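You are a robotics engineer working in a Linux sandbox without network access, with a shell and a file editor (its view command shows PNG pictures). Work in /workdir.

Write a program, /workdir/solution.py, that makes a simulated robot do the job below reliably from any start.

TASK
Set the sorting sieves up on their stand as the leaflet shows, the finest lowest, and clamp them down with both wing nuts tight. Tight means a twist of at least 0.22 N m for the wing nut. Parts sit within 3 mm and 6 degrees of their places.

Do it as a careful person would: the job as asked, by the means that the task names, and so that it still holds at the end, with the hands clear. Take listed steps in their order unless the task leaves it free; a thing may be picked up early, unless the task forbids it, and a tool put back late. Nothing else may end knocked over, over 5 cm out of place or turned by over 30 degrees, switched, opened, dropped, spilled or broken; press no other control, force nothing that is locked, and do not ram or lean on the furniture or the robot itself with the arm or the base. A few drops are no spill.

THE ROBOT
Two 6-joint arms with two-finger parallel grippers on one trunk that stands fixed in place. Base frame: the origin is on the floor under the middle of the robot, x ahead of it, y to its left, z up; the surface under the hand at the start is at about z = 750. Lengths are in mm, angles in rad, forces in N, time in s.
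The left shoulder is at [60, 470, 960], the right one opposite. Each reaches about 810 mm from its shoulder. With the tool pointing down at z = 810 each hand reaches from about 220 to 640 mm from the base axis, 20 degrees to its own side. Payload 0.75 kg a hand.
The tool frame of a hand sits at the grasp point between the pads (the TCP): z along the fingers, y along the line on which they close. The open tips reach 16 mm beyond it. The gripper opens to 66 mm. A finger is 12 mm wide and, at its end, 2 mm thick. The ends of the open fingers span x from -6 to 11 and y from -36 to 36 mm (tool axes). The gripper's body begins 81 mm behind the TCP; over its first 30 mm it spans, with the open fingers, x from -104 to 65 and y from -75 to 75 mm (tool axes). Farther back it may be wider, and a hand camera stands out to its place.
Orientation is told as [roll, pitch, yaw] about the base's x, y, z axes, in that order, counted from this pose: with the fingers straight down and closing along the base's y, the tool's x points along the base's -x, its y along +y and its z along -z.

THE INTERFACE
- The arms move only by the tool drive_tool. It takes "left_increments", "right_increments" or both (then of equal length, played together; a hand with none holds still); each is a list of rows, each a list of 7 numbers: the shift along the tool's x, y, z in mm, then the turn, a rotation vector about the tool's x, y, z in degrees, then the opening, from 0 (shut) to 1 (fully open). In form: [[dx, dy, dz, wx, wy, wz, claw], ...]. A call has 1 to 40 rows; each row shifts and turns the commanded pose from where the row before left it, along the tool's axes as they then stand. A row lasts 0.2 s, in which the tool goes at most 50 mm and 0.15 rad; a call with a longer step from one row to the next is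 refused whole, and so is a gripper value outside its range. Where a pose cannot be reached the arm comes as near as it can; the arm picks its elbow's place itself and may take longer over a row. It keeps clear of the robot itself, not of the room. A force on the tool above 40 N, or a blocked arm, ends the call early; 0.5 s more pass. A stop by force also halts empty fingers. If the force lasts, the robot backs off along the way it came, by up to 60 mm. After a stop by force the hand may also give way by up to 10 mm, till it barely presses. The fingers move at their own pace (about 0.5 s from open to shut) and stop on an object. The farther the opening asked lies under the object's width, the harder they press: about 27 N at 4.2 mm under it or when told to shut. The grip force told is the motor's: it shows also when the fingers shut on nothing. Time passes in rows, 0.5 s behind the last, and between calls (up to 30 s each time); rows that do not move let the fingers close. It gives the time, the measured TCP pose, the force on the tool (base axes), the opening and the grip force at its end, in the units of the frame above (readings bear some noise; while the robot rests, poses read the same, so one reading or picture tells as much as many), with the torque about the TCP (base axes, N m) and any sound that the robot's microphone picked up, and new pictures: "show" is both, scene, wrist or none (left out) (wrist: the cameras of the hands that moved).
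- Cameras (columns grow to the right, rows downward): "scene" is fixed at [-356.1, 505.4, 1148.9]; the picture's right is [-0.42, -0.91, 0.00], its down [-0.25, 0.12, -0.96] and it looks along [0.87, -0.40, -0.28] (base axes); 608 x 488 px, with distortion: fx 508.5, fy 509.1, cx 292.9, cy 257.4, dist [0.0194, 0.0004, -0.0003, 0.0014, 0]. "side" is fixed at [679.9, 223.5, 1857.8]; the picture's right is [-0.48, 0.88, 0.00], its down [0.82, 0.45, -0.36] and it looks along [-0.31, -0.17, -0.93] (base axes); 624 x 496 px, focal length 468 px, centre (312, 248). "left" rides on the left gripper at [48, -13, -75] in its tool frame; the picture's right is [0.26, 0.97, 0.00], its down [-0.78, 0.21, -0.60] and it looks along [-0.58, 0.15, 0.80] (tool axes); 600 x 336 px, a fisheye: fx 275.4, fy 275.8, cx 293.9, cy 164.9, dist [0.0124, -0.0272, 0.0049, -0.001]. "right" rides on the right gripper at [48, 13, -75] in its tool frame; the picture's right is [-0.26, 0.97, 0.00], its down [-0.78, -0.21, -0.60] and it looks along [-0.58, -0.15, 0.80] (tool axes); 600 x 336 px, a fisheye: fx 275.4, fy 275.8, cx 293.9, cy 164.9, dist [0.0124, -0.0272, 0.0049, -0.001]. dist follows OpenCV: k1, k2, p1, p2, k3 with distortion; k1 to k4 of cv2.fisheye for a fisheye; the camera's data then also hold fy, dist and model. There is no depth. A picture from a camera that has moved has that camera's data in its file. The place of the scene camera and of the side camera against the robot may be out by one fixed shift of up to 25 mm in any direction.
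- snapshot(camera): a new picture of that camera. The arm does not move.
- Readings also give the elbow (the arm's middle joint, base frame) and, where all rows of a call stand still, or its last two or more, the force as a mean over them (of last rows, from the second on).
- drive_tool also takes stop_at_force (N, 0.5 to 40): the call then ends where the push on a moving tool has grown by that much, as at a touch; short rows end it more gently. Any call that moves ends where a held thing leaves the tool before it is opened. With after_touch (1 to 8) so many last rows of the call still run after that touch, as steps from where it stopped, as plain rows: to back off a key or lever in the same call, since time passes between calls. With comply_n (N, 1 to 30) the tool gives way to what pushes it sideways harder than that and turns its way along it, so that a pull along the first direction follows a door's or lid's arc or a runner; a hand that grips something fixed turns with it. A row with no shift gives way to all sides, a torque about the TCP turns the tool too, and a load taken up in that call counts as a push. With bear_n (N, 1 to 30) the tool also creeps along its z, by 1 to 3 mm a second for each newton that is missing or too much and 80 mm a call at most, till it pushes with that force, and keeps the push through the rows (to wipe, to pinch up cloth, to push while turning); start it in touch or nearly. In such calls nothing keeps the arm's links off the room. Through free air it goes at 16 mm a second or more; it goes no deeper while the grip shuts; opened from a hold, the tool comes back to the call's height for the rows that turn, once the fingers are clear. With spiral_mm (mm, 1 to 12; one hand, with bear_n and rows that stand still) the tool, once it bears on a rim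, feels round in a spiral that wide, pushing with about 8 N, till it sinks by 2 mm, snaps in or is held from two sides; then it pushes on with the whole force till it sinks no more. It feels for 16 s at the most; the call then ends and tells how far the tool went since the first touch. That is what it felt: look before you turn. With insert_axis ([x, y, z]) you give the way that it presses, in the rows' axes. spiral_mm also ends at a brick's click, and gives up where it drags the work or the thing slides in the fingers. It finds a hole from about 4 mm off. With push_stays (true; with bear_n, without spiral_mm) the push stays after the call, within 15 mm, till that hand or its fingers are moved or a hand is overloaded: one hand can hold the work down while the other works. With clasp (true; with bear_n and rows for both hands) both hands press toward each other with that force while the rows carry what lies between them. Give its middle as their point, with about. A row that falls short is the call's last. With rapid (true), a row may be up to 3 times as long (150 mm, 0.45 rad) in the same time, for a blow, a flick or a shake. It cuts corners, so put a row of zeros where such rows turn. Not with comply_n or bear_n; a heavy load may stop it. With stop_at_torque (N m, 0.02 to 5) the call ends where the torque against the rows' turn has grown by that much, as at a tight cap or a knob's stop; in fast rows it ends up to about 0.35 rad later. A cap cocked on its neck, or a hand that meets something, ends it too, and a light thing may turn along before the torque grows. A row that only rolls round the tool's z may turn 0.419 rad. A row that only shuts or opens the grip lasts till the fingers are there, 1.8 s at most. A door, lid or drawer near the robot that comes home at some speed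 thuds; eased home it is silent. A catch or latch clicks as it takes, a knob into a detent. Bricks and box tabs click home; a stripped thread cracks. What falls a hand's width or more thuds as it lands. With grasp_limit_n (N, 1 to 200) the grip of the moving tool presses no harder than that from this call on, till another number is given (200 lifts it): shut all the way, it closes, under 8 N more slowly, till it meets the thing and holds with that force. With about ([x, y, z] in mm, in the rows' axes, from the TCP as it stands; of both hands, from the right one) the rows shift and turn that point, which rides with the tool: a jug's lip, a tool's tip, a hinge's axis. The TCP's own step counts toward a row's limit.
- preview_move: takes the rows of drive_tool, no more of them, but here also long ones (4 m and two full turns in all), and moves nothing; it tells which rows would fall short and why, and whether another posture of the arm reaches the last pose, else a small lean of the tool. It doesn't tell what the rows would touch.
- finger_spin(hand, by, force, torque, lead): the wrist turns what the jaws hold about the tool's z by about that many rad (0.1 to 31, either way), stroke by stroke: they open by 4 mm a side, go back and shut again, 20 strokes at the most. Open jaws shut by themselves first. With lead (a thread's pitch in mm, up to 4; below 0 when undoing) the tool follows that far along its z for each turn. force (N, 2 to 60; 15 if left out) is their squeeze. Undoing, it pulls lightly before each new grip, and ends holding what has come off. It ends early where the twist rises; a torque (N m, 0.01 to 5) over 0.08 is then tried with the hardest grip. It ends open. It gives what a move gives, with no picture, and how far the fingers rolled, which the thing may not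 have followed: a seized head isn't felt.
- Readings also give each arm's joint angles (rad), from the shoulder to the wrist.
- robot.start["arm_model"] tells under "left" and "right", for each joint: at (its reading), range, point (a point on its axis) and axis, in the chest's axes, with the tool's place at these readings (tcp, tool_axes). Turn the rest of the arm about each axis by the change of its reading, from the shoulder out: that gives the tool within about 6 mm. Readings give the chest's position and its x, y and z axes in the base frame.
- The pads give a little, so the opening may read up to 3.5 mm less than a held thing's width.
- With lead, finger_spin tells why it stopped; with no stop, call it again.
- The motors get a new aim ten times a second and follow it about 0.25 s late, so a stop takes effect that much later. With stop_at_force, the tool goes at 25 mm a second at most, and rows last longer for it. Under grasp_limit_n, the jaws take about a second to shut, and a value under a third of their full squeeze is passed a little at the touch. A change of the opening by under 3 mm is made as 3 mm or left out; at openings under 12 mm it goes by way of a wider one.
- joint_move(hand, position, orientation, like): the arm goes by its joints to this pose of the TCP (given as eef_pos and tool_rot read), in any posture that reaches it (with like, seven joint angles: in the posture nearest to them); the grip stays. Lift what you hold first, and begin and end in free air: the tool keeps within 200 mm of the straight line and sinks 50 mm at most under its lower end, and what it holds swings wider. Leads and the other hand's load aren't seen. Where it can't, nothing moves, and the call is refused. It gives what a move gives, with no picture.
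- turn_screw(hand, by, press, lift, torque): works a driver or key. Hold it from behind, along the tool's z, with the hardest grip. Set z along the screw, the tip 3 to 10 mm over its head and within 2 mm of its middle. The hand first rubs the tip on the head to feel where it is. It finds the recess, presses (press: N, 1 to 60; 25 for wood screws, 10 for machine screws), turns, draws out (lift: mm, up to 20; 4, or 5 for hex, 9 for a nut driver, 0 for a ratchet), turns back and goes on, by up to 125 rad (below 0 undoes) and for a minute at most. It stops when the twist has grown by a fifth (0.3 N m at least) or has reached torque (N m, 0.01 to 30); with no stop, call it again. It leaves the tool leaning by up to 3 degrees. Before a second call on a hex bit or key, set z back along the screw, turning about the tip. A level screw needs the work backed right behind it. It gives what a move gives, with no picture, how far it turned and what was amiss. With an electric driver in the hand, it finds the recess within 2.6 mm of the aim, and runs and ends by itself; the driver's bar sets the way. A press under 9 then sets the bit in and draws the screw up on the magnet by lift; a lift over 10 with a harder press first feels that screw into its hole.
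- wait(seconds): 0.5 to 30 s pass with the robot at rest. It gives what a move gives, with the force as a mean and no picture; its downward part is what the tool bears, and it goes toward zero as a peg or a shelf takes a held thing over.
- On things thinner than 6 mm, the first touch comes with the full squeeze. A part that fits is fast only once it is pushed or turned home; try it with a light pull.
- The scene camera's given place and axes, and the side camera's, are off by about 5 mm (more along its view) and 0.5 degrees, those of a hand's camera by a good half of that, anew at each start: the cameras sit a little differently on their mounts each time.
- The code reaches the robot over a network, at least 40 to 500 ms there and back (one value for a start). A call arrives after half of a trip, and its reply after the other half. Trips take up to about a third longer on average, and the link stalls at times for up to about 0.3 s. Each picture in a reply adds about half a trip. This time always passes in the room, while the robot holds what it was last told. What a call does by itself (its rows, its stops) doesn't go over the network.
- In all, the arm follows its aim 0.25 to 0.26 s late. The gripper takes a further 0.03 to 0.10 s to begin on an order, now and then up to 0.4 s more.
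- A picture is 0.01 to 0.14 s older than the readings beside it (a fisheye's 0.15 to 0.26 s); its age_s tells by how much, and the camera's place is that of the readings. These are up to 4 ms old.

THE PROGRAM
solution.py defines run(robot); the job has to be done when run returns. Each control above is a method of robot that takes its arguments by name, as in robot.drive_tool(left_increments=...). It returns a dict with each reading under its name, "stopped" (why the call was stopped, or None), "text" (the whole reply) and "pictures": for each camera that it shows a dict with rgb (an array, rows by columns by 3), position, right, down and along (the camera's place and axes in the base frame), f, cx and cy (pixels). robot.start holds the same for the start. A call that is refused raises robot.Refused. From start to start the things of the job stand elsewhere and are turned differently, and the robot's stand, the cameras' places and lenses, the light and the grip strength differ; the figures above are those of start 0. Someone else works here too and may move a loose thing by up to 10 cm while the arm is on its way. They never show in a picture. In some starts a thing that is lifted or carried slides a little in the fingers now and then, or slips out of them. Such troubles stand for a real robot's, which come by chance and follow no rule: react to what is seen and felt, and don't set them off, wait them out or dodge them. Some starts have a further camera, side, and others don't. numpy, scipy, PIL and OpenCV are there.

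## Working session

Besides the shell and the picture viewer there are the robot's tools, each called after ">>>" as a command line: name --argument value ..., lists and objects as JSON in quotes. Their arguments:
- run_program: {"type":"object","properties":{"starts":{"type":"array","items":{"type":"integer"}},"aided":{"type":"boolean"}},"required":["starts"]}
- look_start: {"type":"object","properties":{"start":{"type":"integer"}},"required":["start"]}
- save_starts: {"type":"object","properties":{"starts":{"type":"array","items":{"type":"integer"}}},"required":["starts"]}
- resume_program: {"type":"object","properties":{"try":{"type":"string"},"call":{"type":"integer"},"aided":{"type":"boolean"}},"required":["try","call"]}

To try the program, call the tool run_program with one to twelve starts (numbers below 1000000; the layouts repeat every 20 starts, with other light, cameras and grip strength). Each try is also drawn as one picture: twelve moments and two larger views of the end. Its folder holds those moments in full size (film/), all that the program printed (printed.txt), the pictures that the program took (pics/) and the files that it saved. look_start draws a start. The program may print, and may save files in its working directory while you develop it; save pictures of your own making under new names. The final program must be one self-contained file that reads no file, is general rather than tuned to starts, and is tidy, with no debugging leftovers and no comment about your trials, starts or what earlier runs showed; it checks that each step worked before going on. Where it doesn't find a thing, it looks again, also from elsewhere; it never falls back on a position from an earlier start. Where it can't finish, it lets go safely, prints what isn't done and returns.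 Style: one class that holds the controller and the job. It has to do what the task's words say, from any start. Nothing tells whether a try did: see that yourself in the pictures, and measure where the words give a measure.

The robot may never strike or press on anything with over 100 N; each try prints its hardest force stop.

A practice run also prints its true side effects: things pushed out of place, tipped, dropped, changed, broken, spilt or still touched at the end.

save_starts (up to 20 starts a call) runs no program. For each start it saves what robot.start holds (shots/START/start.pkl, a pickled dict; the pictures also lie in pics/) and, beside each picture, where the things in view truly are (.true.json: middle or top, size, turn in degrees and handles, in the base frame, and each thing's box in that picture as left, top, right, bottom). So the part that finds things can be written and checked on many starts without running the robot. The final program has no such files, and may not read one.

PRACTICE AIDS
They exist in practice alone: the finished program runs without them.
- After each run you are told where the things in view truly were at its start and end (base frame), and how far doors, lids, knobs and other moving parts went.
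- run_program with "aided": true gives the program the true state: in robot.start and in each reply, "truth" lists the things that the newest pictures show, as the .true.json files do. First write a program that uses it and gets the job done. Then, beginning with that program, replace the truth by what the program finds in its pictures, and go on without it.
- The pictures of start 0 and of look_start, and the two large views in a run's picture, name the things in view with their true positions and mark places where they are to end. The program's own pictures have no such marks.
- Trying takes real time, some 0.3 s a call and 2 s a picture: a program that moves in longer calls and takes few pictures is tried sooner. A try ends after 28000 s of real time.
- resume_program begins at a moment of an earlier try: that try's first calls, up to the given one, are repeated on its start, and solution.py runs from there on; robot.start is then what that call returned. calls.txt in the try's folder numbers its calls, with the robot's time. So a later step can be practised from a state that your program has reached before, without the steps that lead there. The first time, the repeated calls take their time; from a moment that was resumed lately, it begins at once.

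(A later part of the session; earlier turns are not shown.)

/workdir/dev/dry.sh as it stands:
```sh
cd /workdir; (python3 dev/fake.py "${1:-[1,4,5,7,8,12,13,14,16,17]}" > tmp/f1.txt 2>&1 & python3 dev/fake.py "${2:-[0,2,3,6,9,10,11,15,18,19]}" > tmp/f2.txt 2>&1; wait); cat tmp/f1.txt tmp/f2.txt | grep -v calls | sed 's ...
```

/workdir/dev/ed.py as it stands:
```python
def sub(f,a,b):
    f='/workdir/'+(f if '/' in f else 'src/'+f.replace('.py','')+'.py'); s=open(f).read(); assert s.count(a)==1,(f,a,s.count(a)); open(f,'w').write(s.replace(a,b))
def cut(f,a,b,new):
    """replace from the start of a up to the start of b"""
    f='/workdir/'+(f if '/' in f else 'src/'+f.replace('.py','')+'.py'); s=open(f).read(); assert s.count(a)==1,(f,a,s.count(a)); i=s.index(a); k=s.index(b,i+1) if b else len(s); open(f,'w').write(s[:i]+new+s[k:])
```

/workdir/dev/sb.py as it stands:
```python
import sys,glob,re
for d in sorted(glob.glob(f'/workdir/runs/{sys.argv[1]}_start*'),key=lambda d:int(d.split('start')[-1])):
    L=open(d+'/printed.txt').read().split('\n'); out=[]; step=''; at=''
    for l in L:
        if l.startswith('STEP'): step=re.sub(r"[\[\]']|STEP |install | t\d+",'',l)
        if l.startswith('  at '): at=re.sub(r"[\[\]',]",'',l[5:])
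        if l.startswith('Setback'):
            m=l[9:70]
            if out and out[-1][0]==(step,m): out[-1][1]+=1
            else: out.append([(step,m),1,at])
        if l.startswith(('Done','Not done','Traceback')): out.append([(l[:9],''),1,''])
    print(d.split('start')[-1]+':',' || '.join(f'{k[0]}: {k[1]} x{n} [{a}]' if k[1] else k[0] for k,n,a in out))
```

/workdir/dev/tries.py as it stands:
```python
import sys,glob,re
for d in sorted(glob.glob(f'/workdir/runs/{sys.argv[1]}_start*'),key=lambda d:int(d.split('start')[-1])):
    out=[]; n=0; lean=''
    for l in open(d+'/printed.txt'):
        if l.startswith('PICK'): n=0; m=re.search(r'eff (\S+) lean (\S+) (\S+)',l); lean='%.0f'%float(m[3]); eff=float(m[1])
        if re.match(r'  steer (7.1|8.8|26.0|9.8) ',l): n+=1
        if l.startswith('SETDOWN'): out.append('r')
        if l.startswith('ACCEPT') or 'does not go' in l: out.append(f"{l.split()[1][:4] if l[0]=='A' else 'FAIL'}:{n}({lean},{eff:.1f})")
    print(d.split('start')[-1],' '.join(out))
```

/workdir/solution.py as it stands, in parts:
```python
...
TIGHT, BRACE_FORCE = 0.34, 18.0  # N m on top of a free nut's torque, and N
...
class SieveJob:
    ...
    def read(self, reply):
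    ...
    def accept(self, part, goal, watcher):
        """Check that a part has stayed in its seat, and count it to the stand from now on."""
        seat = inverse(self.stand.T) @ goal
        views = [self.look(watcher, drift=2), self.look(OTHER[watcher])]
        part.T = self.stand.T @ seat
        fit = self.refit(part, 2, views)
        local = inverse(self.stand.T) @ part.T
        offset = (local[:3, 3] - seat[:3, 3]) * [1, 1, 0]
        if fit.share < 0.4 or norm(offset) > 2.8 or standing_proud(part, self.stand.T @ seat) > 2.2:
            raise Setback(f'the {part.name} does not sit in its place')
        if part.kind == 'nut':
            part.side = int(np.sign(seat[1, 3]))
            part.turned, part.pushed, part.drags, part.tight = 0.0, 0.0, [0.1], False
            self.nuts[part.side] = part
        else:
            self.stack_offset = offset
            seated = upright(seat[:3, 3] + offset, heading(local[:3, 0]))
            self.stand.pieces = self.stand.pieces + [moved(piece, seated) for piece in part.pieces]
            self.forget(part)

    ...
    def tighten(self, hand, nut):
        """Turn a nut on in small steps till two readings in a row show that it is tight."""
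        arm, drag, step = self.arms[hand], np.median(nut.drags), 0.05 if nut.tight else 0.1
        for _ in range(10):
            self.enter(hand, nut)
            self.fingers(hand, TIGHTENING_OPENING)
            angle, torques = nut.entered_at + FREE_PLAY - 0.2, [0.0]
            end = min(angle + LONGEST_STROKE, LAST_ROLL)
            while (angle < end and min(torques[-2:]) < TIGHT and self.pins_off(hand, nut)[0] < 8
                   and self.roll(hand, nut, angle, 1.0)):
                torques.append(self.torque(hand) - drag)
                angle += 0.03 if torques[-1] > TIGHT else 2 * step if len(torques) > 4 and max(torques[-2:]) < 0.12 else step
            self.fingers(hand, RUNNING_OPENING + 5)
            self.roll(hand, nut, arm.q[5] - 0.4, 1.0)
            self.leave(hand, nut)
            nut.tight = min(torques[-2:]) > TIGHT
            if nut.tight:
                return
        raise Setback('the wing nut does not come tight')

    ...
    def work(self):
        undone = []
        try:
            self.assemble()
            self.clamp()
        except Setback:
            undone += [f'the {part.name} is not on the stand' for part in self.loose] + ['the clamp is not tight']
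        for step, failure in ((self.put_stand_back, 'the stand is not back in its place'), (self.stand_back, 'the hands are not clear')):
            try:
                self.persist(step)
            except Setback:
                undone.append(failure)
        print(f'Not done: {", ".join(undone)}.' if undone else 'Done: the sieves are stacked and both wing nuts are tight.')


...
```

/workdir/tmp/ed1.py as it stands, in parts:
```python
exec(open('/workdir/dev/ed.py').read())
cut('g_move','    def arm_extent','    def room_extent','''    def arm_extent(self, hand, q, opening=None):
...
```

```bash
cd /workdir; find runs -name "film.png" | sort | tail -24 | tr '\n' ' '; find runs/034* runs/035* -maxdepth 1 -type f | head -5
```

```text
runs/033_start40/film.png runs/033_start41/film.png runs/033_start42/film.png runs/033_start43/film.png runs/033_start44/film.png runs/033_start45/film.png runs/033_start46/film.png runs/033_start47/film.png runs/033_start48/film.png runs/033_start49/film.png runs/033_start50/film.png runs/033_start51/film.png runs/034_start52/film.png runs/034_start53/film.png runs/034_start54/film.png runs/034_start55/film.png runs/034_start56/film.png runs/034_start57/film.png runs/034_start58/film.png runs/034_start59/film.png runs/034_start61/film.png runs/034_start64/film.png runs/034_start67/film.png runs/034_start68/film.png runs/034_start52/calls.txt
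runs/034_start52/solution.py
runs/034_start52/follow.pkl
runs/034_start52/ck_0.pkl
runs/034_start52/printed.txt
```

View /workdir/runs/034_start54/film.png

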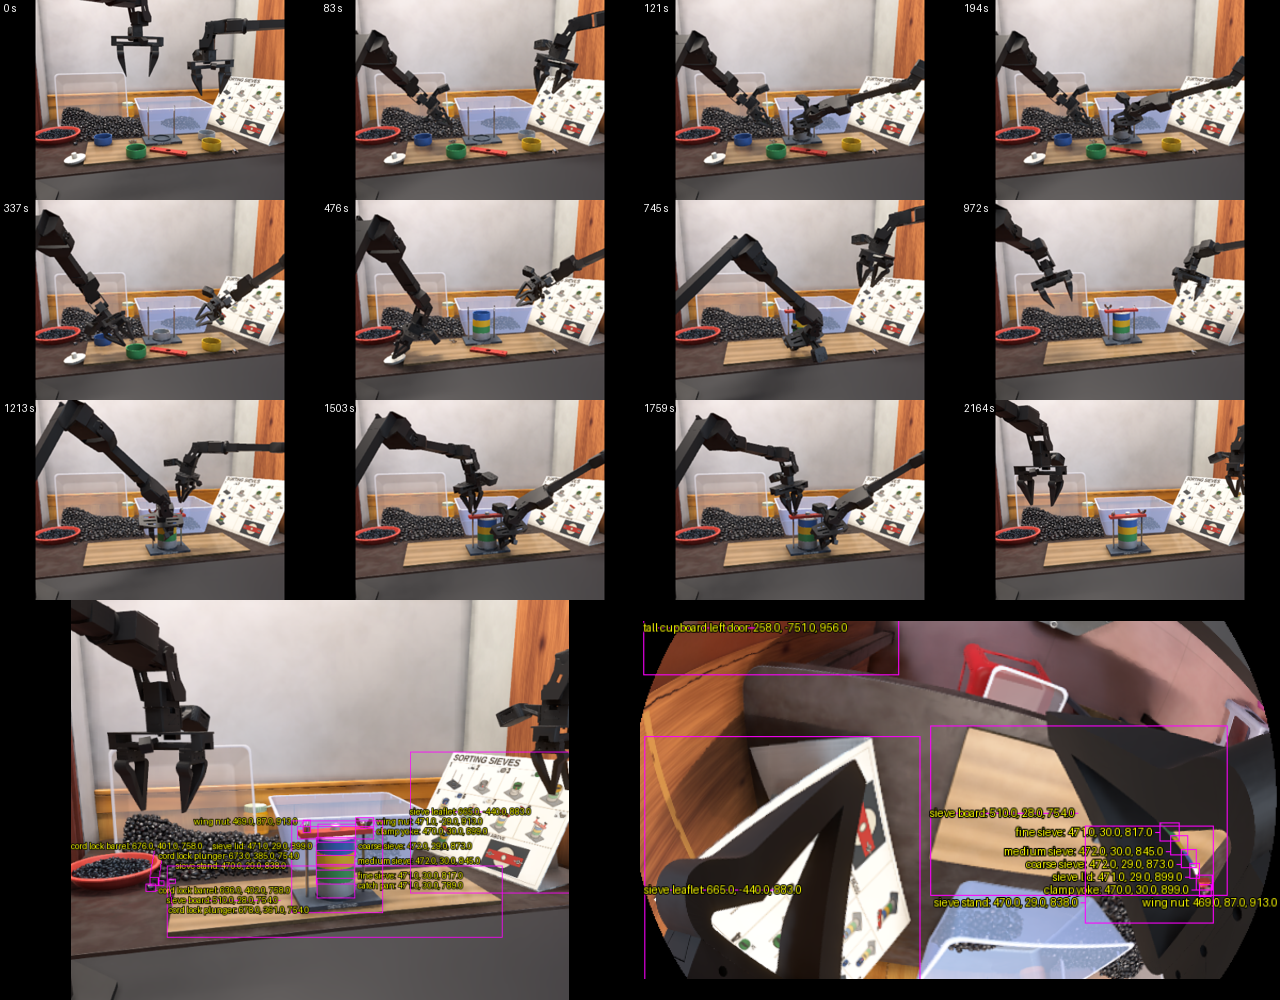

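```bash
cd /workdir; python3 - <<'E'
exec(open('/workdir/dev/ed.py').read())
sub('k_clamp',"0.05 if nut.tight else 0.1","0.05 if nut.twist > TIGHT else 0.1")
sub('k_clamp','''            nut.tight = min(torques[-2:]) > TIGHT
            if nut.tight:
''','''            nut.twist = min(torques[-2:])
            if nut.twist > TIGHT:
''')
sub('i_job',"part.turned, part.pushed, part.drags, part.tight = 0.0, 0.0, [0.1], False","part.turned, part.pushed, part.twist, part.drags = 0.0, 0.0, 0.0, [0.1]")
sub('m_run','''        print(f'Not done: {", ".join(undone)}.' if undone else 'Done: the sieves are stacked and both wing nuts are tight.')
''','''        if undone:
            print(f'Not done: {", ".join(undone)}.')
        else:
            twists = ' and '.join(f'{nut.twist:.2f} N m after {nut.turned / math.tau:.1f} turns' for nut in self.nuts.values())
            print(f'Done: the sieves are stacked, and the wing nuts hold {twists}.')
''')
E
cp solution.py tmp/solution_036.py; SEED=3 bash dev/dry.sh "[13]" "[5]" | cut -c150-; cat dev/build.sh; bash dev/build.sh dev/full.py; python3 -c "import solution"; df -h /workdir | tail -1
```

```text
 r52 Tr4/1.21 r36 Tr16/0.93 r52 r40 r44 slid [42. -0.] DONE
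#!/bin/bash
# build.sh EXPERIMENT : dev build
cd /workdir
( echo "import os; os.environ['OMP_NUM_THREADS']=os.environ['OPENBLAS_NUM_THREADS']='1'"; cat src/*.py dev/tools.py dev/harness.py "$@" ) > solution.py; python3 -m py_compile solution.py
/dev/vda        252G  8.5G   73G  11% /
```

>>> run_program --starts '[102,103,106,112,113,114,115,116,117,118,119,122]' --aided true

```text
start 102: the program ran to its end; ended at 1942 s after 965 calls; force stops 0; side effects: none; picture: runs/037_start102/film.png
truly, at the start (base frame, mm): catch pan middle [480.0, -275.0, 776.0], turned -90.0 degrees; fine sieve middle [327.0, 209.0, 776.0], turned 41.0 degrees; medium sieve middle [303.0, -253.0, 775.0], turned 99.0 degrees; coarse sieve middle [488.0, 184.0, 776.0], turned -44.0 degrees; sieve lid middle [311.0, 321.0, 771.0], turned 7.0 degrees; clamp yoke middle [341.0, -19.0, 764.0], turned -132.0 degrees; wing nut middle [498.0, -176.0, 766.0], turned 37.0 degrees; wing nut middle [405.0, -264.0, 766.0], turned 65.0 degrees; sieve board middle [425.0, -20.0, 754.0], turned -90.0 degrees; sieve stand middle [475.0, -20.0, 838.0], turned -90.0 degrees; cord lock barrel middle [595.0, 61.0, 758.0], turned 119.0 degrees; cord lock barrel middle [602.0, 87.0, 758.0], turned -33.0 degrees; cord lock barrel middle [606.0, 147.0, 758.0], turned 106.0 degrees; cord lock barrel middle [608.0, 45.0, 758.0], turned 121.0 degrees; cord lock barrel middle [615.0, 108.0, 758.0], turned 82.0 degrees; cord lock barrel middle [616.0, 69.0, 758.0], turned 16.0 degrees
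truly, at the end (base frame, mm): catch pan middle [460.0, -20.0, 789.0], turned -49.0 degrees; fine sieve middle [460.0, -21.0, 817.0], turned -46.0 degrees; medium sieve middle [461.0, -21.0, 845.0], turned -85.0 degrees; coarse sieve middle [460.0, -21.0, 873.0], turned -17.0 degrees; sieve lid middle [460.0, -21.0, 899.0], turned -174.0 degrees; clamp yoke middle [460.0, -20.0, 899.0], turned -92.0 degrees; wing nut middle [462.0, 39.0, 913.0], turned 63.0 degrees; wing nut middle [458.0, -77.0, 913.0], turned -125.0 degrees; cord lock barrel middle [536.0, 352.0, 758.0], turned -149.0 degrees; sieve leaflet middle [565.0, -490.0, 883.0], turned -165.0 degrees; cord lock barrel middle [576.0, 351.0, 758.0], turned 106.0 degrees; cord lock barrel middle [583.0, 281.0, 758.0], turned 144.0 degrees; cord lock barrel middle [593.0, 332.0, 758.0], turned -18.0 degrees; cord lock barrel middle [604.0, 283.0, 758.0], turned -47.0 degrees; cord lock barrel middle [613.0, 319.0, 758.0], turned -20.0 degrees; cord lock barrel middle [606.0, 262.0, 758.0], turned -149.0 degrees

start 103: the program ran to its end; ended at 1814 s after 852 calls; force stops 0; side effects: none; picture: runs/037_start103/film.png
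truly, at the start (base frame, mm): catch pan middle [498.0, -208.0, 776.0], turned -14.0 degrees; fine sieve middle [458.0, 177.0, 776.0], turned -107.0 degrees; medium sieve middle [373.0, -112.0, 776.0], turned 143.0 degrees; coarse sieve middle [574.0, 248.0, 776.0], turned -173.0 degrees; sieve lid middle [393.0, 316.0, 774.0], turned 155.0 degrees; clamp yoke middle [410.0, 30.0, 764.0], turned -90.0 degrees; wing nut middle [451.0, -101.0, 766.0], turned 97.0 degrees; wing nut middle [364.0, 36.0, 766.0], turned 85.0 degrees; sieve board middle [475.0, 30.0, 754.0], turned -90.0 degrees; sieve stand middle [525.0, 30.0, 838.0], turned -90.0 degrees; sieve leaflet middle [615.0, -440.0, 883.0], turned -165.0 degrees; cord lock plunger middle [627.0, 112.0, 754.0], turned -98.0 degrees; cord lock plunger middle [635.0, 125.0, 754.0], turned -100.0 degrees; cord lock plunger middle [633.0, 170.0, 754.0], turned 10.0 degrees; cord lock plunger middle [636.0, 146.0, 754.0], turned 163.0 degrees; cord lock plunger middle [635.0, 96.0, 754.0], turned -74.0 degrees
truly, at the end (base frame, mm): catch pan middle [505.0, 31.0, 789.0], turned -57.0 degrees; fine sieve middle [506.0, 30.0, 817.0], turned -20.0 degrees; medium sieve middle [506.0, 30.0, 845.0], turned -156.0 degrees; coarse sieve middle [507.0, 30.0, 873.0], turned -160.0 degrees; sieve lid middle [506.0, 30.0, 899.0], turned -115.0 degrees; clamp yoke middle [506.0, 31.0, 899.0], turned -91.0 degrees; wing nut middle [504.0, -28.0, 913.0], turned 71.0 degrees; wing nut middle [506.0, 88.0, 913.0], turned 64.0 degrees; sieve leaflet middle [615.0, -440.0, 883.0], turned -165.0 degrees; cord lock barrel middle [586.0, 402.0, 758.0], turned -149.0 degrees; cord lock plunger middle [623.0, 385.0, 754.0],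 turned -53.0 degrees; cord lock plunger middle [628.0, 361.0, 754.0], turned -29.0 degrees; cord lock barrel middle [626.0, 401.0, 758.0], turned 106.0 degrees; cord lock barrel middle [633.0, 331.0, 758.0], turned 144.0 degrees; cord lock plunger middle [628.0, 282.0, 754.0], turned 30.0 degrees; cord lock plunger middle [634.0, 300.0, 754.0], turned 64.0 degrees

start 106: the program ran to its end; ended at 1813 s after 893 calls; force stops 0; side effects: none; picture: runs/037_start106/film.png
truly, at the start (base frame, mm): catch pan middle [530.0, -325.0, 776.0], turned -90.0 degrees; fine sieve middle [425.0, 75.0, 776.0], turned -65.0 degrees; medium sieve middle [377.0, -214.0, 776.0], turned -139.0 degrees; coarse sieve middle [549.0, 153.0, 776.0], turned 87.0 degrees; sieve lid middle [459.0, 350.0, 765.0], turned 12.0 degrees; clamp yoke middle [410.0, -70.0, 764.0], turned -90.0 degrees; wing nut middle [455.0, -318.0, 766.0], turned 104.0 degrees; wing nut middle [380.0, -323.0, 766.0], turned -114.0 degrees; sieve board middle [475.0, -70.0, 754.0], turned -90.0 degrees; sieve stand middle [525.0, -70.0, 838.0], turned -90.0 degrees; cord lock plunger middle [634.0, 92.0, 754.0], turned -132.0 degrees; cord lock barrel middle [645.0, 11.0, 758.0], turned 119.0 degrees; cord lock barrel middle [652.0, 37.0, 758.0], turned -33.0 degrees; cord lock barrel middle [656.0, 97.0, 758.0], turned 106.0 degrees; cord lock barrel middle [658.0, -5.0, 758.0], turned 121.0 degrees; cord lock barrel middle [665.0, 58.0, 758.0], turned 82.0 degrees
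truly, at the end (base frame, mm): catch pan middle [510.0, -74.0, 789.0], turned -69.0 degrees; fine sieve middle [511.0, -74.0, 817.0], turned -130.0 degrees; medium sieve middle [512.0, -75.0, 845.0], turned -38.0 degrees; coarse sieve middle [511.0, -75.0, 873.0], turned 130.0 degrees; sieve lid middle [511.0, -75.0, 899.0], turned -111.0 degrees; clamp yoke middle [510.0, -74.0, 899.0], turned -92.0 degrees; wing nut middle [507.0, -131.0, 913.0], turned -114.0 degrees; wing nut middle [512.0, -15.0, 913.0], turned -60.0 degrees; cord lock barrel middle [586.0, 302.0, 758.0], turned -149.0 degrees; sieve leaflet middle [600.0, -548.0, 883.0], turned -165.0 degrees; sieve stand middle [509.0, -73.0, 838.0], turned -92.0 degrees; sieve board middle [484.0, -67.0, 754.0], turned -90.0 degrees; cord lock barrel middle [626.0, 301.0, 758.0], turned 106.0 degrees; cord lock barrel middle [643.0, 282.0, 758.0], turned -18.0 degrees; cord lock barrel middle [633.0, 231.0, 758.0], turned 144.0 degrees; cord lock barrel middle [654.0, 233.0, 758.0], turned -47.0 degrees

start 112: the program ran to its end; ended at 1706 s after 763 calls; force stops 0; side effects: none; picture: runs/037_start112/film.png
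truly, at the start (base frame, mm): catch pan middle [480.0, -275.0, 776.0], turned -90.0 degrees; fine sieve middle [321.0, 144.0, 776.0], turned -63.0 degrees; medium sieve middle [463.0, -169.0, 776.0], turned -137.0 degrees; coarse sieve middle [508.0, 152.0, 776.0], turned -154.0 degrees; sieve lid middle [319.0, 309.0, 773.0], turned 169.0 degrees; clamp yoke middle [360.0, -20.0, 764.0], turned -90.0 degrees; wing nut middle [295.0, -286.0, 757.0], turned 11.0 degrees; wing nut middle [371.0, -205.0, 766.0], turned 119.0 degrees; sieve board middle [425.0, -20.0, 754.0], turned -90.0 degrees; sieve stand middle [475.0, -20.0, 838.0], turned -90.0 degrees; cord lock barrel middle [595.0, 61.0, 758.0], turned 119.0 degrees; cord lock barrel middle [602.0, 87.0, 758.0], turned -33.0 degrees; cord lock barrel middle [608.0, 45.0, 758.0], turned 121.0 degrees; cord lock barrel middle [606.0, 147.0, 758.0], turned 106.0 degrees; cord lock barrel middle [616.0, 69.0, 758.0], turned 16.0 degrees; cord lock barrel middle [615.0, 108.0, 758.0], turned 82.0 degrees
truly, at the end (base frame, mm): catch pan middle [473.0, -20.0, 789.0], turned -47.0 degrees; fine sieve middle [473.0, -20.0, 817.0], turned 59.0 degrees; medium sieve middle [474.0, -20.0, 845.0], turned -139.0 degrees; coarse sieve middle [474.0, -20.0, 873.0], turned -112.0 degrees; sieve lid middle [474.0, -20.0, 899.0], turned -57.0 degrees; clamp yoke middle [473.0, -20.0, 899.0], turned -90.0 degrees; wing nut middle [473.0, 39.0, 913.0], turned -58.0 degrees; wing nut middle [473.0, -77.0, 913.0], turned -103.0 degrees; cord lock barrel middle [536.0, 352.0, 758.0], turned -149.0 degrees; sieve leaflet middle [565.0, -490.0, 883.0], turned -165.0 degrees; cord lock plunger middle [573.0, 335.0, 754.0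], turned -53.0 degrees; cord lock barrel middle [576.0, 351.0, 758.0], turned 106.0 degrees; cord lock plunger middle [578.0, 311.0, 754.0], turned -29.0 degrees; cord lock barrel middle [583.0, 281.0, 758.0], turned 144.0 degrees; cord lock plunger middle [585.0, 301.0, 754.0], turned -143.0 degrees; cord lock barrel middle [593.0, 332.0, 758.0], turned -18.0 degrees

start 113: the program ran to its end; ended at 1327 s after 680 calls; force stops 0; side effects: none; picture: runs/037_start113/film.png
truly, at the start (base frame, mm): catch pan middle [430.0, -375.0, 776.0], turned -90.0 degrees; fine sieve middle [300.0, 34.0, 776.0], turned 176.0 degrees; medium sieve middle [325.0, -270.0, 776.0], turned -40.0 degrees; coarse sieve middle [430.0, 135.0, 776.0], turned -15.0 degrees; sieve lid middle [315.0, 205.0, 773.0], turned -175.0 degrees; clamp yoke middle [310.0, -120.0, 764.0], turned -90.0 degrees; wing nut middle [435.0, -260.0, 768.0], turned -90.0 degrees; wing nut middle [280.0, -399.0, 766.0], turned 74.0 degrees; sieve board middle [375.0, -120.0, 754.0], turned -90.0 degrees; sieve stand middle [425.0, -120.0, 838.0], turned -90.0 degrees; sieve leaflet middle [515.0, -590.0, 883.0], turned -165.0 degrees; cord lock plunger middle [527.0, -38.0, 754.0], turned -98.0 degrees; cord lock plunger middle [535.0, -25.0, 754.0], turned -100.0 degrees; cord lock plunger middle [536.0, -4.0, 754.0], turned 163.0 degrees; cord lock plunger middle [533.0, 21.0, 754.0], turned 10.0 degrees; cord lock plunger middle [535.0, -54.0, 754.0], turned -74.0 degrees
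truly, at the end (base frame, mm): catch pan middle [424.0, -118.0, 789.0], turned -134.0 degrees; fine sieve middle [425.0, -118.0, 817.0], turned 100.0 degrees; medium sieve middle [424.0, -119.0, 845.0], turned 158.0 degrees; coarse sieve middle [424.0, -119.0, 873.0], turned 46.0 degrees; sieve lid middle [425.0, -119.0, 899.0], turned 6.0 degrees; clamp yoke middle [424.0, -118.0, 899.0], turned 90.0 degrees; wing nut middle [424.0, -177.0, 913.0], turned -56.0 degrees; wing nut middle [424.0, -61.0, 913.0], turned -16.0 degrees; cord lock barrel middle [486.0, 252.0, 758.0], turned -149.0 degrees; sieve board middle [375.0, -119.0, 754.0], turned -90.0 degrees; sieve stand middle [424.0, -119.0, 838.0], turned -90.0 degrees; cord lock barrel middle [526.0, 251.0, 758.0], turned 106.0 degrees; cord lock plunger middle [523.0, 235.0, 754.0], turned -53.0 degrees; cord lock plunger middle [528.0, 211.0, 754.0], turned -29.0 degrees; cord lock barrel middle [543.0, 232.0, 758.0], turned -18.0 degrees; spring dish middle [579.0, 344.0, 769.0], turned -90.0 degrees

start 114: the program ran to its end; ended at 2348 s after 1126 calls; force stops 0; side effects: none; picture: runs/037_start114/film.png
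truly, at the start (base frame, mm): catch pan middle [553.0, -173.0, 776.0], turned -95.0 degrees; fine sieve middle [440.0, 160.0, 776.0], turned -90.0 degrees; medium sieve middle [442.0, -144.0, 776.0], turned 176.0 degrees; coarse sieve middle [602.0, 283.0, 776.0], turned 20.0 degrees; sieve lid middle [457.0, 383.0, 770.0], turned -55.0 degrees; clamp yoke middle [442.0, 35.0, 764.0], turned -123.0 degrees; wing nut middle [586.0, 156.0, 766.0], turned 96.0 degrees; wing nut middle [400.0, -224.0, 758.0], turned -60.0 degrees; sieve board middle [525.0, 30.0, 754.0], turned -90.0 degrees; sieve stand middle [575.0, 30.0, 838.0], turned -90.0 degrees; cord lock plunger middle [684.0, 192.0, 754.0], turned -132.0 degrees; cord lock plunger middle [683.0, 170.0, 754.0], turned 10.0 degrees; cord lock barrel middle [636.0, 402.0, 758.0], turned -149.0 degrees; cord lock plunger middle [692.0, 224.0, 754.0], turned -69.0 degrees; cord lock plunger middle [694.0, 208.0, 754.0], turned 66.0 degrees; cord lock plunger middle [686.0, 146.0, 754.0], turned 163.0 degrees
truly, at the end (base frame, mm): catch pan middle [556.0, 32.0, 789.0], turned -39.0 degrees; fine sieve middle [557.0, 33.0, 817.0], turned 1.0 degrees; medium sieve middle [557.0, 32.0, 845.0], turned 95.0 degrees; coarse sieve middle [557.0, 31.0, 873.0], turned 42.0 degrees; sieve lid middle [556.0, 31.0, 899.0], turned -165.0 degrees; clamp yoke middle [556.0, 32.0, 899.0], turned -94.0 degrees; wing nut middle [560.0, 91.0, 913.0], turned -35.0 degrees; wing nut middle [552.0, -25.0, 913.0], turned 126.0 degrees; sieve leaflet middle [665.0, -440.0, 883.0], turned -165.0 degrees; cord lock barrel middle [636.0, 402.0, 758.0], turned -149.0 degrees; tall cupboard left door middle [258.0, -751.0, 956.0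], turned to 0.0 degrees (shut 0.0, open 100.0); cord lock plunger middle [673.0, 385.0, 754.0], turned -53.0 degrees; cord lock plunger middle [678.0, 361.0, 754.0], turned -29.0 degrees; cord lock barrel middle [676.0, 401.0, 758.0], turned 106.0 degrees; cord lock barrel middle [683.0, 331.0, 758.0], turned 144.0 degrees; cord lock plunger middle [678.0, 282.0, 754.0], turned 30.0 degrees
truly, parts that move: tall cupboard left door turns from 0 (shut) to 100 (open) degrees: 0 at the start, 0 to 0 on the way, 0 at the end

start 115: the program ran to its end; ended at 1592 s after 831 calls; force stops 0; side effects: none; picture: runs/037_start115/film.png
truly, at the start (base frame, mm): catch pan middle [480.0, -275.0, 776.0], turned -90.0 degrees; fine sieve middle [366.0, 136.0, 776.0], turned 113.0 degrees; medium sieve middle [303.0, -260.0, 775.0], turned -62.0 degrees; coarse sieve middle [520.0, 179.0, 776.0], turned -145.0 degrees; sieve lid middle [318.0, 326.0, 770.0], turned -78.0 degrees; clamp yoke middle [338.0, -67.0, 764.0], turned -92.0 degrees; wing nut middle [452.0, -138.0, 766.0], turned -10.0 degrees; wing nut middle [389.0, -269.0, 766.0], turned -7.0 degrees; sieve board middle [425.0, -20.0, 754.0], turned -90.0 degrees; sieve stand middle [475.0, -20.0, 838.0], turned -90.0 degrees; cord lock barrel middle [595.0, 61.0, 758.0], turned 119.0 degrees; cord lock barrel middle [602.0, 87.0, 758.0], turned -33.0 degrees; cord lock barrel middle [608.0, 45.0, 758.0], turned 121.0 degrees; cord lock barrel middle [606.0, 147.0, 758.0], turned 106.0 degrees; cord lock barrel middle [616.0, 69.0, 758.0], turned 16.0 degrees; cord lock barrel middle [615.0, 108.0, 758.0], turned 82.0 degrees
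truly, at the end (base frame, mm): catch pan middle [473.0, -19.0, 789.0], turned -47.0 degrees; fine sieve middle [473.0, -20.0, 817.0], turned -136.0 degrees; medium sieve middle [473.0, -20.0, 845.0], turned 148.0 degrees; coarse sieve middle [474.0, -20.0, 873.0], turned -116.0 degrees; sieve lid middle [474.0, -20.0, 899.0], turned 56.0 degrees; clamp yoke middle [473.0, -20.0, 899.0], turned -90.0 degrees; wing nut middle [473.0, -78.0, 913.0], turned 53.0 degrees; wing nut middle [473.0, 38.0, 913.0], turned -48.0 degrees; cord lock barrel middle [536.0, 352.0, 758.0], turned -149.0 degrees; sieve leaflet middle [565.0, -490.0, 883.0], turned -165.0 degrees; cord lock plunger middle [573.0, 335.0, 754.0], turned -53.0 degrees; cord lock barrel middle [576.0, 351.0, 758.0], turned 106.0 degrees; cord lock plunger middle [578.0, 311.0, 754.0], turned -29.0 degrees; cord lock barrel middle [583.0, 281.0, 758.0], turned 144.0 degrees; cord lock plunger middle [585.0, 301.0, 754.0], turned -143.0 degrees; cord lock barrel middle [593.0, 332.0, 758.0], turned -18.0 degrees

start 116: the program ran to its end; ended at 1668 s after 859 calls; force stops 0; side effects: none; picture: runs/037_start116/film.png
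truly, at the start (base frame, mm): catch pan middle [580.0, -375.0, 776.0], turned -90.0 degrees; fine sieve middle [532.0, 32.0, 776.0], turned 4.0 degrees; medium sieve middle [536.0, -274.0, 776.0], turned 71.0 degrees; coarse sieve middle [434.0, 8.0, 776.0], turned 8.0 degrees; sieve lid middle [414.0, 179.0, 774.0], turned -23.0 degrees; clamp yoke middle [428.0, -144.0, 764.0], turned -88.0 degrees; wing nut middle [390.0, -423.0, 759.0], turned 106.0 degrees; wing nut middle [425.0, -300.0, 766.0], turned -129.0 degrees; sieve leaflet middle [669.0, -594.0, 883.0], turned -166.0 degrees; sieve board middle [525.0, -120.0, 754.0], turned -90.0 degrees; sieve stand middle [575.0, -120.0, 838.0], turned -90.0 degrees
truly, at the end (base frame, mm): catch pan middle [552.0, -120.0, 789.0], turned -39.0 degrees; fine sieve middle [552.0, -119.0, 817.0], turned -38.0 degrees; medium sieve middle [552.0, -120.0, 845.0], turned 12.0 degrees; coarse sieve middle [553.0, -120.0, 873.0], turned -6.0 degrees; sieve lid middle [553.0, -121.0, 899.0], turned -22.0 degrees; clamp yoke middle [551.0, -121.0, 899.0], turned -89.0 degrees; wing nut middle [550.0, -62.0, 913.0], turned -84.0 degrees; wing nut middle [552.0, -178.0, 913.0], turned 38.0 degrees; sieve board middle [529.0, -115.0, 754.0], turned -89.0 degrees; sieve stand middle [551.0, -120.0, 838.0], turned -89.0 degrees; cord lock barrel middle [636.0, 252.0, 758.0], turned -149.0 degrees; cord lock barrel middle [676.0, 251.0, 758.0], turned 106.0 degrees; cord lock plunger middle [673.0, 235.0, 754.0], turned -53.0 degrees

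start 117: the program ran to its end; ended at 1527 s after 788 calls; force stops 0; side effects: none; picture: runs/037_start117/film.png
truly, at the start (base frame, mm): catch pan middle [480.0, -325.0, 776.0], turned -90.0 degrees; fine sieve middle [449.0, 80.0, 776.0], turned 84.0 degrees; medium sieve middle [386.0, -255.0, 776.0], turned -4.0 degrees; coarse sieve middle [500.0, 187.0, 776.0], turned 168.0 degrees; sieve lid middle [346.0, 223.0, 774.0], turned 25.0 degrees; clamp yoke middle [360.0, -70.0, 764.0], turned -90.0 degrees; wing nut middle [498.0, -196.0, 766.0], turned -68.0 degrees; wing nut middle [332.0, -351.0, 766.0], turned 155.0 degrees; sieve board middle [425.0, -70.0, 754.0], turned -90.0 degrees; sieve stand middle [475.0, -70.0, 838.0], turned -90.0 degrees; sieve leaflet middle [565.0, -540.0, 883.0], turned -165.0 degrees; cord lock plunger middle [577.0, 12.0, 754.0], turned -98.0 degrees; cord lock plunger middle [585.0, 25.0, 754.0], turned -100.0 degrees; cord lock plunger middle [583.0, 70.0, 754.0], turned 10.0 degrees; cord lock plunger middle [586.0, 46.0, 754.0], turned 163.0 degrees; cord lock plunger middle [585.0, -4.0, 754.0], turned -74.0 degrees
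truly, at the end (base frame, mm): catch pan middle [462.0, -68.0, 789.0], turned -156.0 degrees; fine sieve middle [462.0, -68.0, 817.0], turned 38.0 degrees; medium sieve middle [463.0, -69.0, 845.0], turned 155.0 degrees; coarse sieve middle [463.0, -70.0, 873.0], turned -170.0 degrees; sieve lid middle [462.0, -70.0, 899.0], turned 141.0 degrees; clamp yoke middle [462.0, -69.0, 899.0], turned -95.0 degrees; wing nut middle [456.0, -126.0, 913.0], turned -121.0 degrees; wing nut middle [466.0, -10.0, 913.0], turned -34.0 degrees; cord lock barrel middle [536.0, 302.0, 758.0], turned -149.0 degrees; cord lock barrel middle [576.0, 301.0, 758.0], turned 106.0 degrees; cord lock plunger middle [573.0, 285.0, 754.0], turned -53.0 degrees; sieve leaflet middle [565.0, -540.0, 883.0], turned -165.0 degrees; cord lock plunger middle [578.0, 261.0, 754.0], turned -29.0 degrees; sieve board middle [427.0, -69.0, 754.0], turned -90.0 degrees; cord lock barrel middle [593.0, 282.0, 758.0], turned -18.0 degrees; sieve stand middle [461.0, -68.0, 838.0], turned -95.0 degrees

start 118: the program ran to its end; ended at 1601 s after 822 calls; force stops 0; side effects: none; picture: runs/037_start118/film.png
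truly, at the start (base frame, mm): catch pan middle [480.0, -275.0, 776.0], turned -90.0 degrees; fine sieve middle [375.0, 125.0, 776.0], turned -65.0 degrees; medium sieve middle [319.0, -198.0, 776.0], turned -12.0 degrees; coarse sieve middle [501.0, 186.0, 776.0], turned -40.0 degrees; sieve lid middle [349.0, 249.0, 774.0], turned -157.0 degrees; clamp yoke middle [339.0, -9.0, 764.0], turned -49.0 degrees; wing nut middle [480.0, -191.0, 766.0], turned 82.0 degrees; wing nut middle [399.0, -284.0, 766.0], turned -129.0 degrees; sieve board middle [425.0, -20.0, 754.0], turned -90.0 degrees; sieve stand middle [475.0, -20.0, 838.0], turned -90.0 degrees; cord lock plunger middle [577.0, 62.0, 754.0], turned -98.0 degrees; cord lock plunger middle [585.0, 75.0, 754.0], turned -100.0 degrees; cord lock plunger middle [583.0, 120.0, 754.0], turned 10.0 degrees; cord lock plunger middle [586.0, 96.0, 754.0], turned 163.0 degrees; cord lock plunger middle [585.0, 46.0, 754.0], turned -74.0 degrees; cord lock barrel middle [595.0, 61.0, 758.0], turned 119.0 degrees
truly, at the end (base frame, mm): catch pan middle [475.0, -19.0, 789.0], turned -44.0 degrees; fine sieve middle [476.0, -18.0, 817.0], turned 43.0 degrees; medium sieve middle [475.0, -19.0, 845.0], turned -178.0 degrees; coarse sieve middle [476.0, -19.0, 873.0], turned -14.0 degrees; sieve lid middle [475.0, -19.0, 899.0], turned 83.0 degrees; clamp yoke middle [475.0, -19.0, 899.0], turned 90.0 degrees; wing nut middle [475.0, -77.0, 913.0], turned -93.0 degrees; wing nut middle [474.0, 39.0, 913.0], turned -112.0 degrees; cord lock barrel middle [536.0, 352.0, 758.0], turned -149.0 degrees; sieve leaflet middle [561.0, -488.0, 883.0], turned -166.0 degrees; cord lock plunger middle [573.0, 335.0, 754.0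], turned -53.0 degrees; cord lock barrel middle [576.0, 351.0, 758.0], turned 106.0 degrees; cord lock plunger middle [578.0, 311.0, 754.0], turned -29.0 degrees; cord lock barrel middle [583.0, 281.0, 758.0], turned 144.0 degrees; cord lock plunger middle [585.0, 301.0, 754.0], turned -143.0 degrees; cord lock barrel middle [593.0, 332.0, 758.0], turned -18.0 degrees

start 119: the program ran to its end; ended at 1658 s after 755 calls; force stops 0; side effects: none; picture: runs/037_start119/film.png
truly, at the start (base frame, mm): catch pan middle [480.0, -275.0, 776.0], turned -90.0 degrees; fine sieve middle [375.0, 125.0, 776.0], turned -65.0 degrees; medium sieve middle [335.0, -161.0, 776.0], turned 87.0 degrees; coarse sieve middle [480.0, 235.0, 776.0], turned -15.0 degrees; sieve lid middle [329.0, 253.0, 774.0], turned 100.0 degrees; clamp yoke middle [360.0, -20.0, 764.0], turned -90.0 degrees; wing nut middle [485.0, -160.0, 768.0], turned -90.0 degrees; wing nut middle [393.0, -245.0, 766.0], turned 58.0 degrees; sieve board middle [425.0, -20.0, 754.0], turned -90.0 degrees; sieve stand middle [475.0, -20.0, 838.0], turned -90.0 degrees; cord lock plunger middle [585.0, 46.0, 754.0], turned -74.0 degrees; cord lock barrel middle [595.0, 61.0, 758.0], turned 119.0 degrees; cord lock barrel middle [602.0, 87.0, 758.0], turned -33.0 degrees; cord lock barrel middle [608.0, 45.0, 758.0], turned 121.0 degrees; cord lock barrel middle [606.0, 147.0, 758.0], turned 106.0 degrees; cord lock barrel middle [615.0, 108.0, 758.0], turned 82.0 degrees
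truly, at the end (base frame, mm): catch pan middle [474.0, -18.0, 789.0], turned -48.0 degrees; fine sieve middle [474.0, -17.0, 817.0], turned 58.0 degrees; medium sieve middle [475.0, -18.0, 845.0], turned -79.0 degrees; coarse sieve middle [474.0, -18.0, 873.0], turned 13.0 degrees; sieve lid middle [474.0, -19.0, 899.0], turned -156.0 degrees; clamp yoke middle [474.0, -19.0, 899.0], turned -90.0 degrees; wing nut middle [473.0, -77.0, 913.0], turned -134.0 degrees; wing nut middle [474.0, 39.0, 913.0], turned -110.0 degrees; cord lock barrel middle [536.0, 352.0, 758.0], turned -149.0 degrees; sieve leaflet middle [565.0, -490.0, 883.0], turned -165.0 degrees; cord lock plunger middle [573.0, 335.0, 754.0], turned -53.0 degrees; cord lock barrel middle [576.0, 351.0, 758.0], turned 106.0 degrees; cord lock plunger middle [578.0, 311.0, 754.0], turned -29.0 degrees; cord lock barrel middle [583.0, 281.0, 758.0], turned 144.0 degrees; cord lock plunger middle [585.0, 301.0, 754.0], turned -143.0 degrees; cord lock barrel middle [593.0, 332.0, 758.0], turned -18.0 degrees

start 122: the program ran to its end; ended at 1488 s after 788 calls; force stops 0; side effects: none; picture: runs/037_start122/film.png
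truly, at the start (base frame, mm): catch pan middle [480.0, -275.0, 776.0], turned -90.0 degrees; fine sieve middle [327.0, 209.0, 776.0], turned 41.0 degrees; medium sieve middle [303.0, -253.0, 775.0], turned 99.0 degrees; coarse sieve middle [488.0, 184.0, 776.0], turned -44.0 degrees; sieve lid middle [311.0, 321.0, 771.0], turned 7.0 degrees; clamp yoke middle [341.0, -19.0, 764.0], turned -132.0 degrees; wing nut middle [498.0, -176.0, 766.0], turned 37.0 degrees; wing nut middle [405.0, -264.0, 766.0], turned 65.0 degrees; sieve board middle [425.0, -20.0, 754.0], turned -90.0 degrees; sieve stand middle [475.0, -20.0, 838.0], turned -90.0 degrees; sieve leaflet middle [565.0, -490.0, 883.0], turned -165.0 degrees; cord lock plunger middle [583.0, 120.0, 754.0], turned 10.0 degrees; cord lock barrel middle [595.0, 61.0, 758.0], turned 119.0 degrees; cord lock plunger middle [584.0, 142.0, 754.0], turned -132.0 degrees; cord lock barrel middle [602.0, 87.0, 758.0], turned -33.0 degrees; cord lock barrel middle [608.0, 45.0, 758.0], turned 121.0 degrees
truly, at the end (base frame, mm): catch pan middle [474.0, -19.0, 789.0], turned -46.0 degrees; fine sieve middle [474.0, -20.0, 817.0], turned -44.0 degrees; medium sieve middle [475.0, -19.0, 845.0], turned -156.0 degrees; coarse sieve middle [475.0, -20.0, 873.0], turned -14.0 degrees; sieve lid middle [474.0, -20.0, 899.0], turned -173.0 degrees; clamp yoke middle [473.0, -20.0, 899.0], turned -90.0 degrees; wing nut middle [473.0, 39.0, 913.0], turned -45.0 degrees; wing nut middle [473.0, -77.0, 913.0], turned -113.0 degrees; cord lock barrel middle [536.0, 352.0, 758.0], turned -149.0 degrees; sieve leaflet middle [565.0, -490.0, 883.0], turned -165.0 degrees; cord lock plunger middle [573.0, 335.0, 754.0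], turned -53.0 degrees; cord lock barrel middle [576.0, 351.0, 758.0], turned 106.0 degrees; cord lock plunger middle [578.0, 311.0, 754.0], turned -29.0 degrees; cord lock barrel middle [583.0, 281.0, 758.0], turned 144.0 degrees; cord lock plunger middle [585.0, 301.0, 754.0], turned -143.0 degrees; cord lock barrel middle [593.0, 332.0, 758.0], turned -18.0 degrees
```

```bash
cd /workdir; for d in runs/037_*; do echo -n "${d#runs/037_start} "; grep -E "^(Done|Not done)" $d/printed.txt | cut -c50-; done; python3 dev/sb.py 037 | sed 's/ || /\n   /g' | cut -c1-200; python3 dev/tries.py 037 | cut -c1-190
```

```text
102 old 0.63 N m after 6.2 turns and 0.38 N m after 6.2 turns.
103 old 0.52 N m after 6.2 turns and 0.35 N m after 6.0 turns.
106 old 0.41 N m after 6.2 turns and 0.38 N m after 6.0 turns.
112 old 0.35 N m after 6.2 turns and 0.37 N m after 6.0 turns.
113 old 0.42 N m after 6.2 turns and 0.37 N m after 6.0 turns.
114 old 0.43 N m after 6.3 turns and 0.36 N m after 6.0 turns.
115 old 0.63 N m after 6.2 turns and 0.34 N m after 6.0 turns.
116 old 0.43 N m after 6.2 turns and 0.36 N m after 6.2 turns.
117 old 0.35 N m after 6.2 turns and 0.37 N m after 6.0 turns.
118 old 0.38 N m after 6.2 turns and 0.41 N m after 6.2 turns.
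119 old 0.52 N m after 6.4 turns and 0.36 N m after 6.2 turns.
122 old 0.35 N m after 6.2 turns and 0.40 N m after 6.2 turns.
102: wing nut: the right arm was stopped: stopped in row 4 (right hand): the x2 [install <genexpr> advance pick pick glide follow follow play play c265 t516]
   Done: the
103: catch pan: the catch pan is no longer where it was. x1 [install <genexpr> advance pick pick confirm confirm c30 t85]
   wing nut: the wing nut has not stayed where it was put. x1 [install <genexpr> advance c284 t574]
   Done: the
106: fine sieve: the fine sieve is no longer where it was. x1 [install <genexpr> advance pick pick confirm confirm c57 t122]
   wing nut: the wing nut is no longer where it was. x1 [install <genexpr> advance pick pick confirm confirm c257 t530]
   Done: the
112: coarse sieve: the coarse sieve is no longer where it was. x1 [install <genexpr> advance pick pick confirm confirm c114 t257]
   Done: the
113: sieve lid: the sieve lid is no longer where it was. x1 [install <genexpr> advance pick pick confirm confirm c140 t249]
   Done: the
114: clamp yoke: the right arm does not reach that far. x3 [install <genexpr> advance insert travel follow follow c200 t352]
   wing nut: the right hand has no hold of the wing nut. x3 [install <genexpr> advance pick pick check_grip c473 t1013]
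   Done: the
115: wing nut: the wing nut does not go into its place. x1 [install <genexpr> advance insert c417 t771]
   Done: the
116: catch pan: the catch pan is no longer where it was. x1 [install <genexpr> advance pick pick confirm confirm c30 t83]
   Done: the
117: Done: the
118: catch pan: the catch pan is no longer where it was. x1 [install <genexpr> advance pick pick confirm confirm c30 t88]
   Done: the
119: wing nut: the right arm was stopped: stopped in row 6 (right hand): the x1 [install <genexpr> advance set_down set_down travel follow follow play play c290 t636]
   Done: the
122: wing nut: the wing nut has not stayed where it was put. x2 [install <genexpr> advance c230 t421]
   Done: the
102 catc:2(30,1.1) fine:1(40,1.1) medi:3(10,0.7) coar:7(30,0.7) siev:1(30,0.9) clam:2(20,1.7) r wing:6(20,0.5) r r wing:1(30,0.8)
103 catc:1(40,1.7) fine:4(30,1.2) medi:1(30,1.0) coar:3(30,0.7) siev:3(30,0.8) clam:1(40,2.1) r wing:1(30,0.8) r wing:2(20,0.7)
106 catc:1(30,1.1) fine:1(50,1.7) medi:1(20,0.5) coar:2(40,1.2) siev:1(40,1.4) clam:1(20,1.5) r wing:2(20,0.5) r wing:4(30,0.8)
112 catc:1(30,1.1) fine:1(40,1.1) medi:1(10,0.6) coar:1(20,0.6) siev:1(30,0.9) clam:1(20,1.5) r wing:2(10,0.5) r r wing:5(30,0.8)
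113 catc:1(0,0.7) fine:1(0,0.3) medi:1(10,0.3) coar:1(40,1.1) siev:2(40,1.2) clam:1(10,1.3) wing:1(40,1.6) r wing:1(20,0.5)
114 catc:1(50,2.2) fine:1(40,1.2) medi:1(40,1.5) coar:2(30,1.0) siev:3(40,1.1) r clam:1(50,3.4) r r wing:3(30,0.8) r r wing:4(40,1.0)
115 catc:2(30,1.1) fine:4(40,1.1) medi:5(10,0.7) coar:2(30,0.7) siev:1(30,0.9) clam:1(20,1.5) r wing:5(20,0.6) r FAIL:14(30,0.9) wing:2(30,0.9)
116 catc:2(40,1.0) fine:1(40,1.4) medi:1(20,0.6) coar:1(20,0.6) siev:2(50,2.6) clam:2(30,1.6) r wing:2(20,0.5) wing:4(30,0.8)
117 catc:4(0,0.7) fine:1(40,1.2) medi:1(10,0.4) coar:1(30,0.9) siev:2(40,1.1) clam:2(10,1.4) r wing:1(10,0.4) r wing:3(30,0.6)
118 catc:1(0,1.0) fine:2(40,1.1) medi:1(10,0.5) coar:1(30,0.7) siev:1(30,0.8) clam:1(20,1.6) r r wing:5(20,0.5) r wing:6(30,0.8)
119 catc:5(30,1.1) fine:1(30,1.2) medi:1(10,0.5) coar:1(20,0.6) siev:1(30,0.8) clam:1(20,1.5) wing:1(40,1.1) r wing:4(30,0.8)
122 catc:2(30,1.1) fine:1(40,1.1) medi:1(20,0.7) coar:1(30,0.7) siev:1(30,0.9) clam:1(20,1.7) r wing:7(20,0.4) r r wing:1(30,0.8)
```

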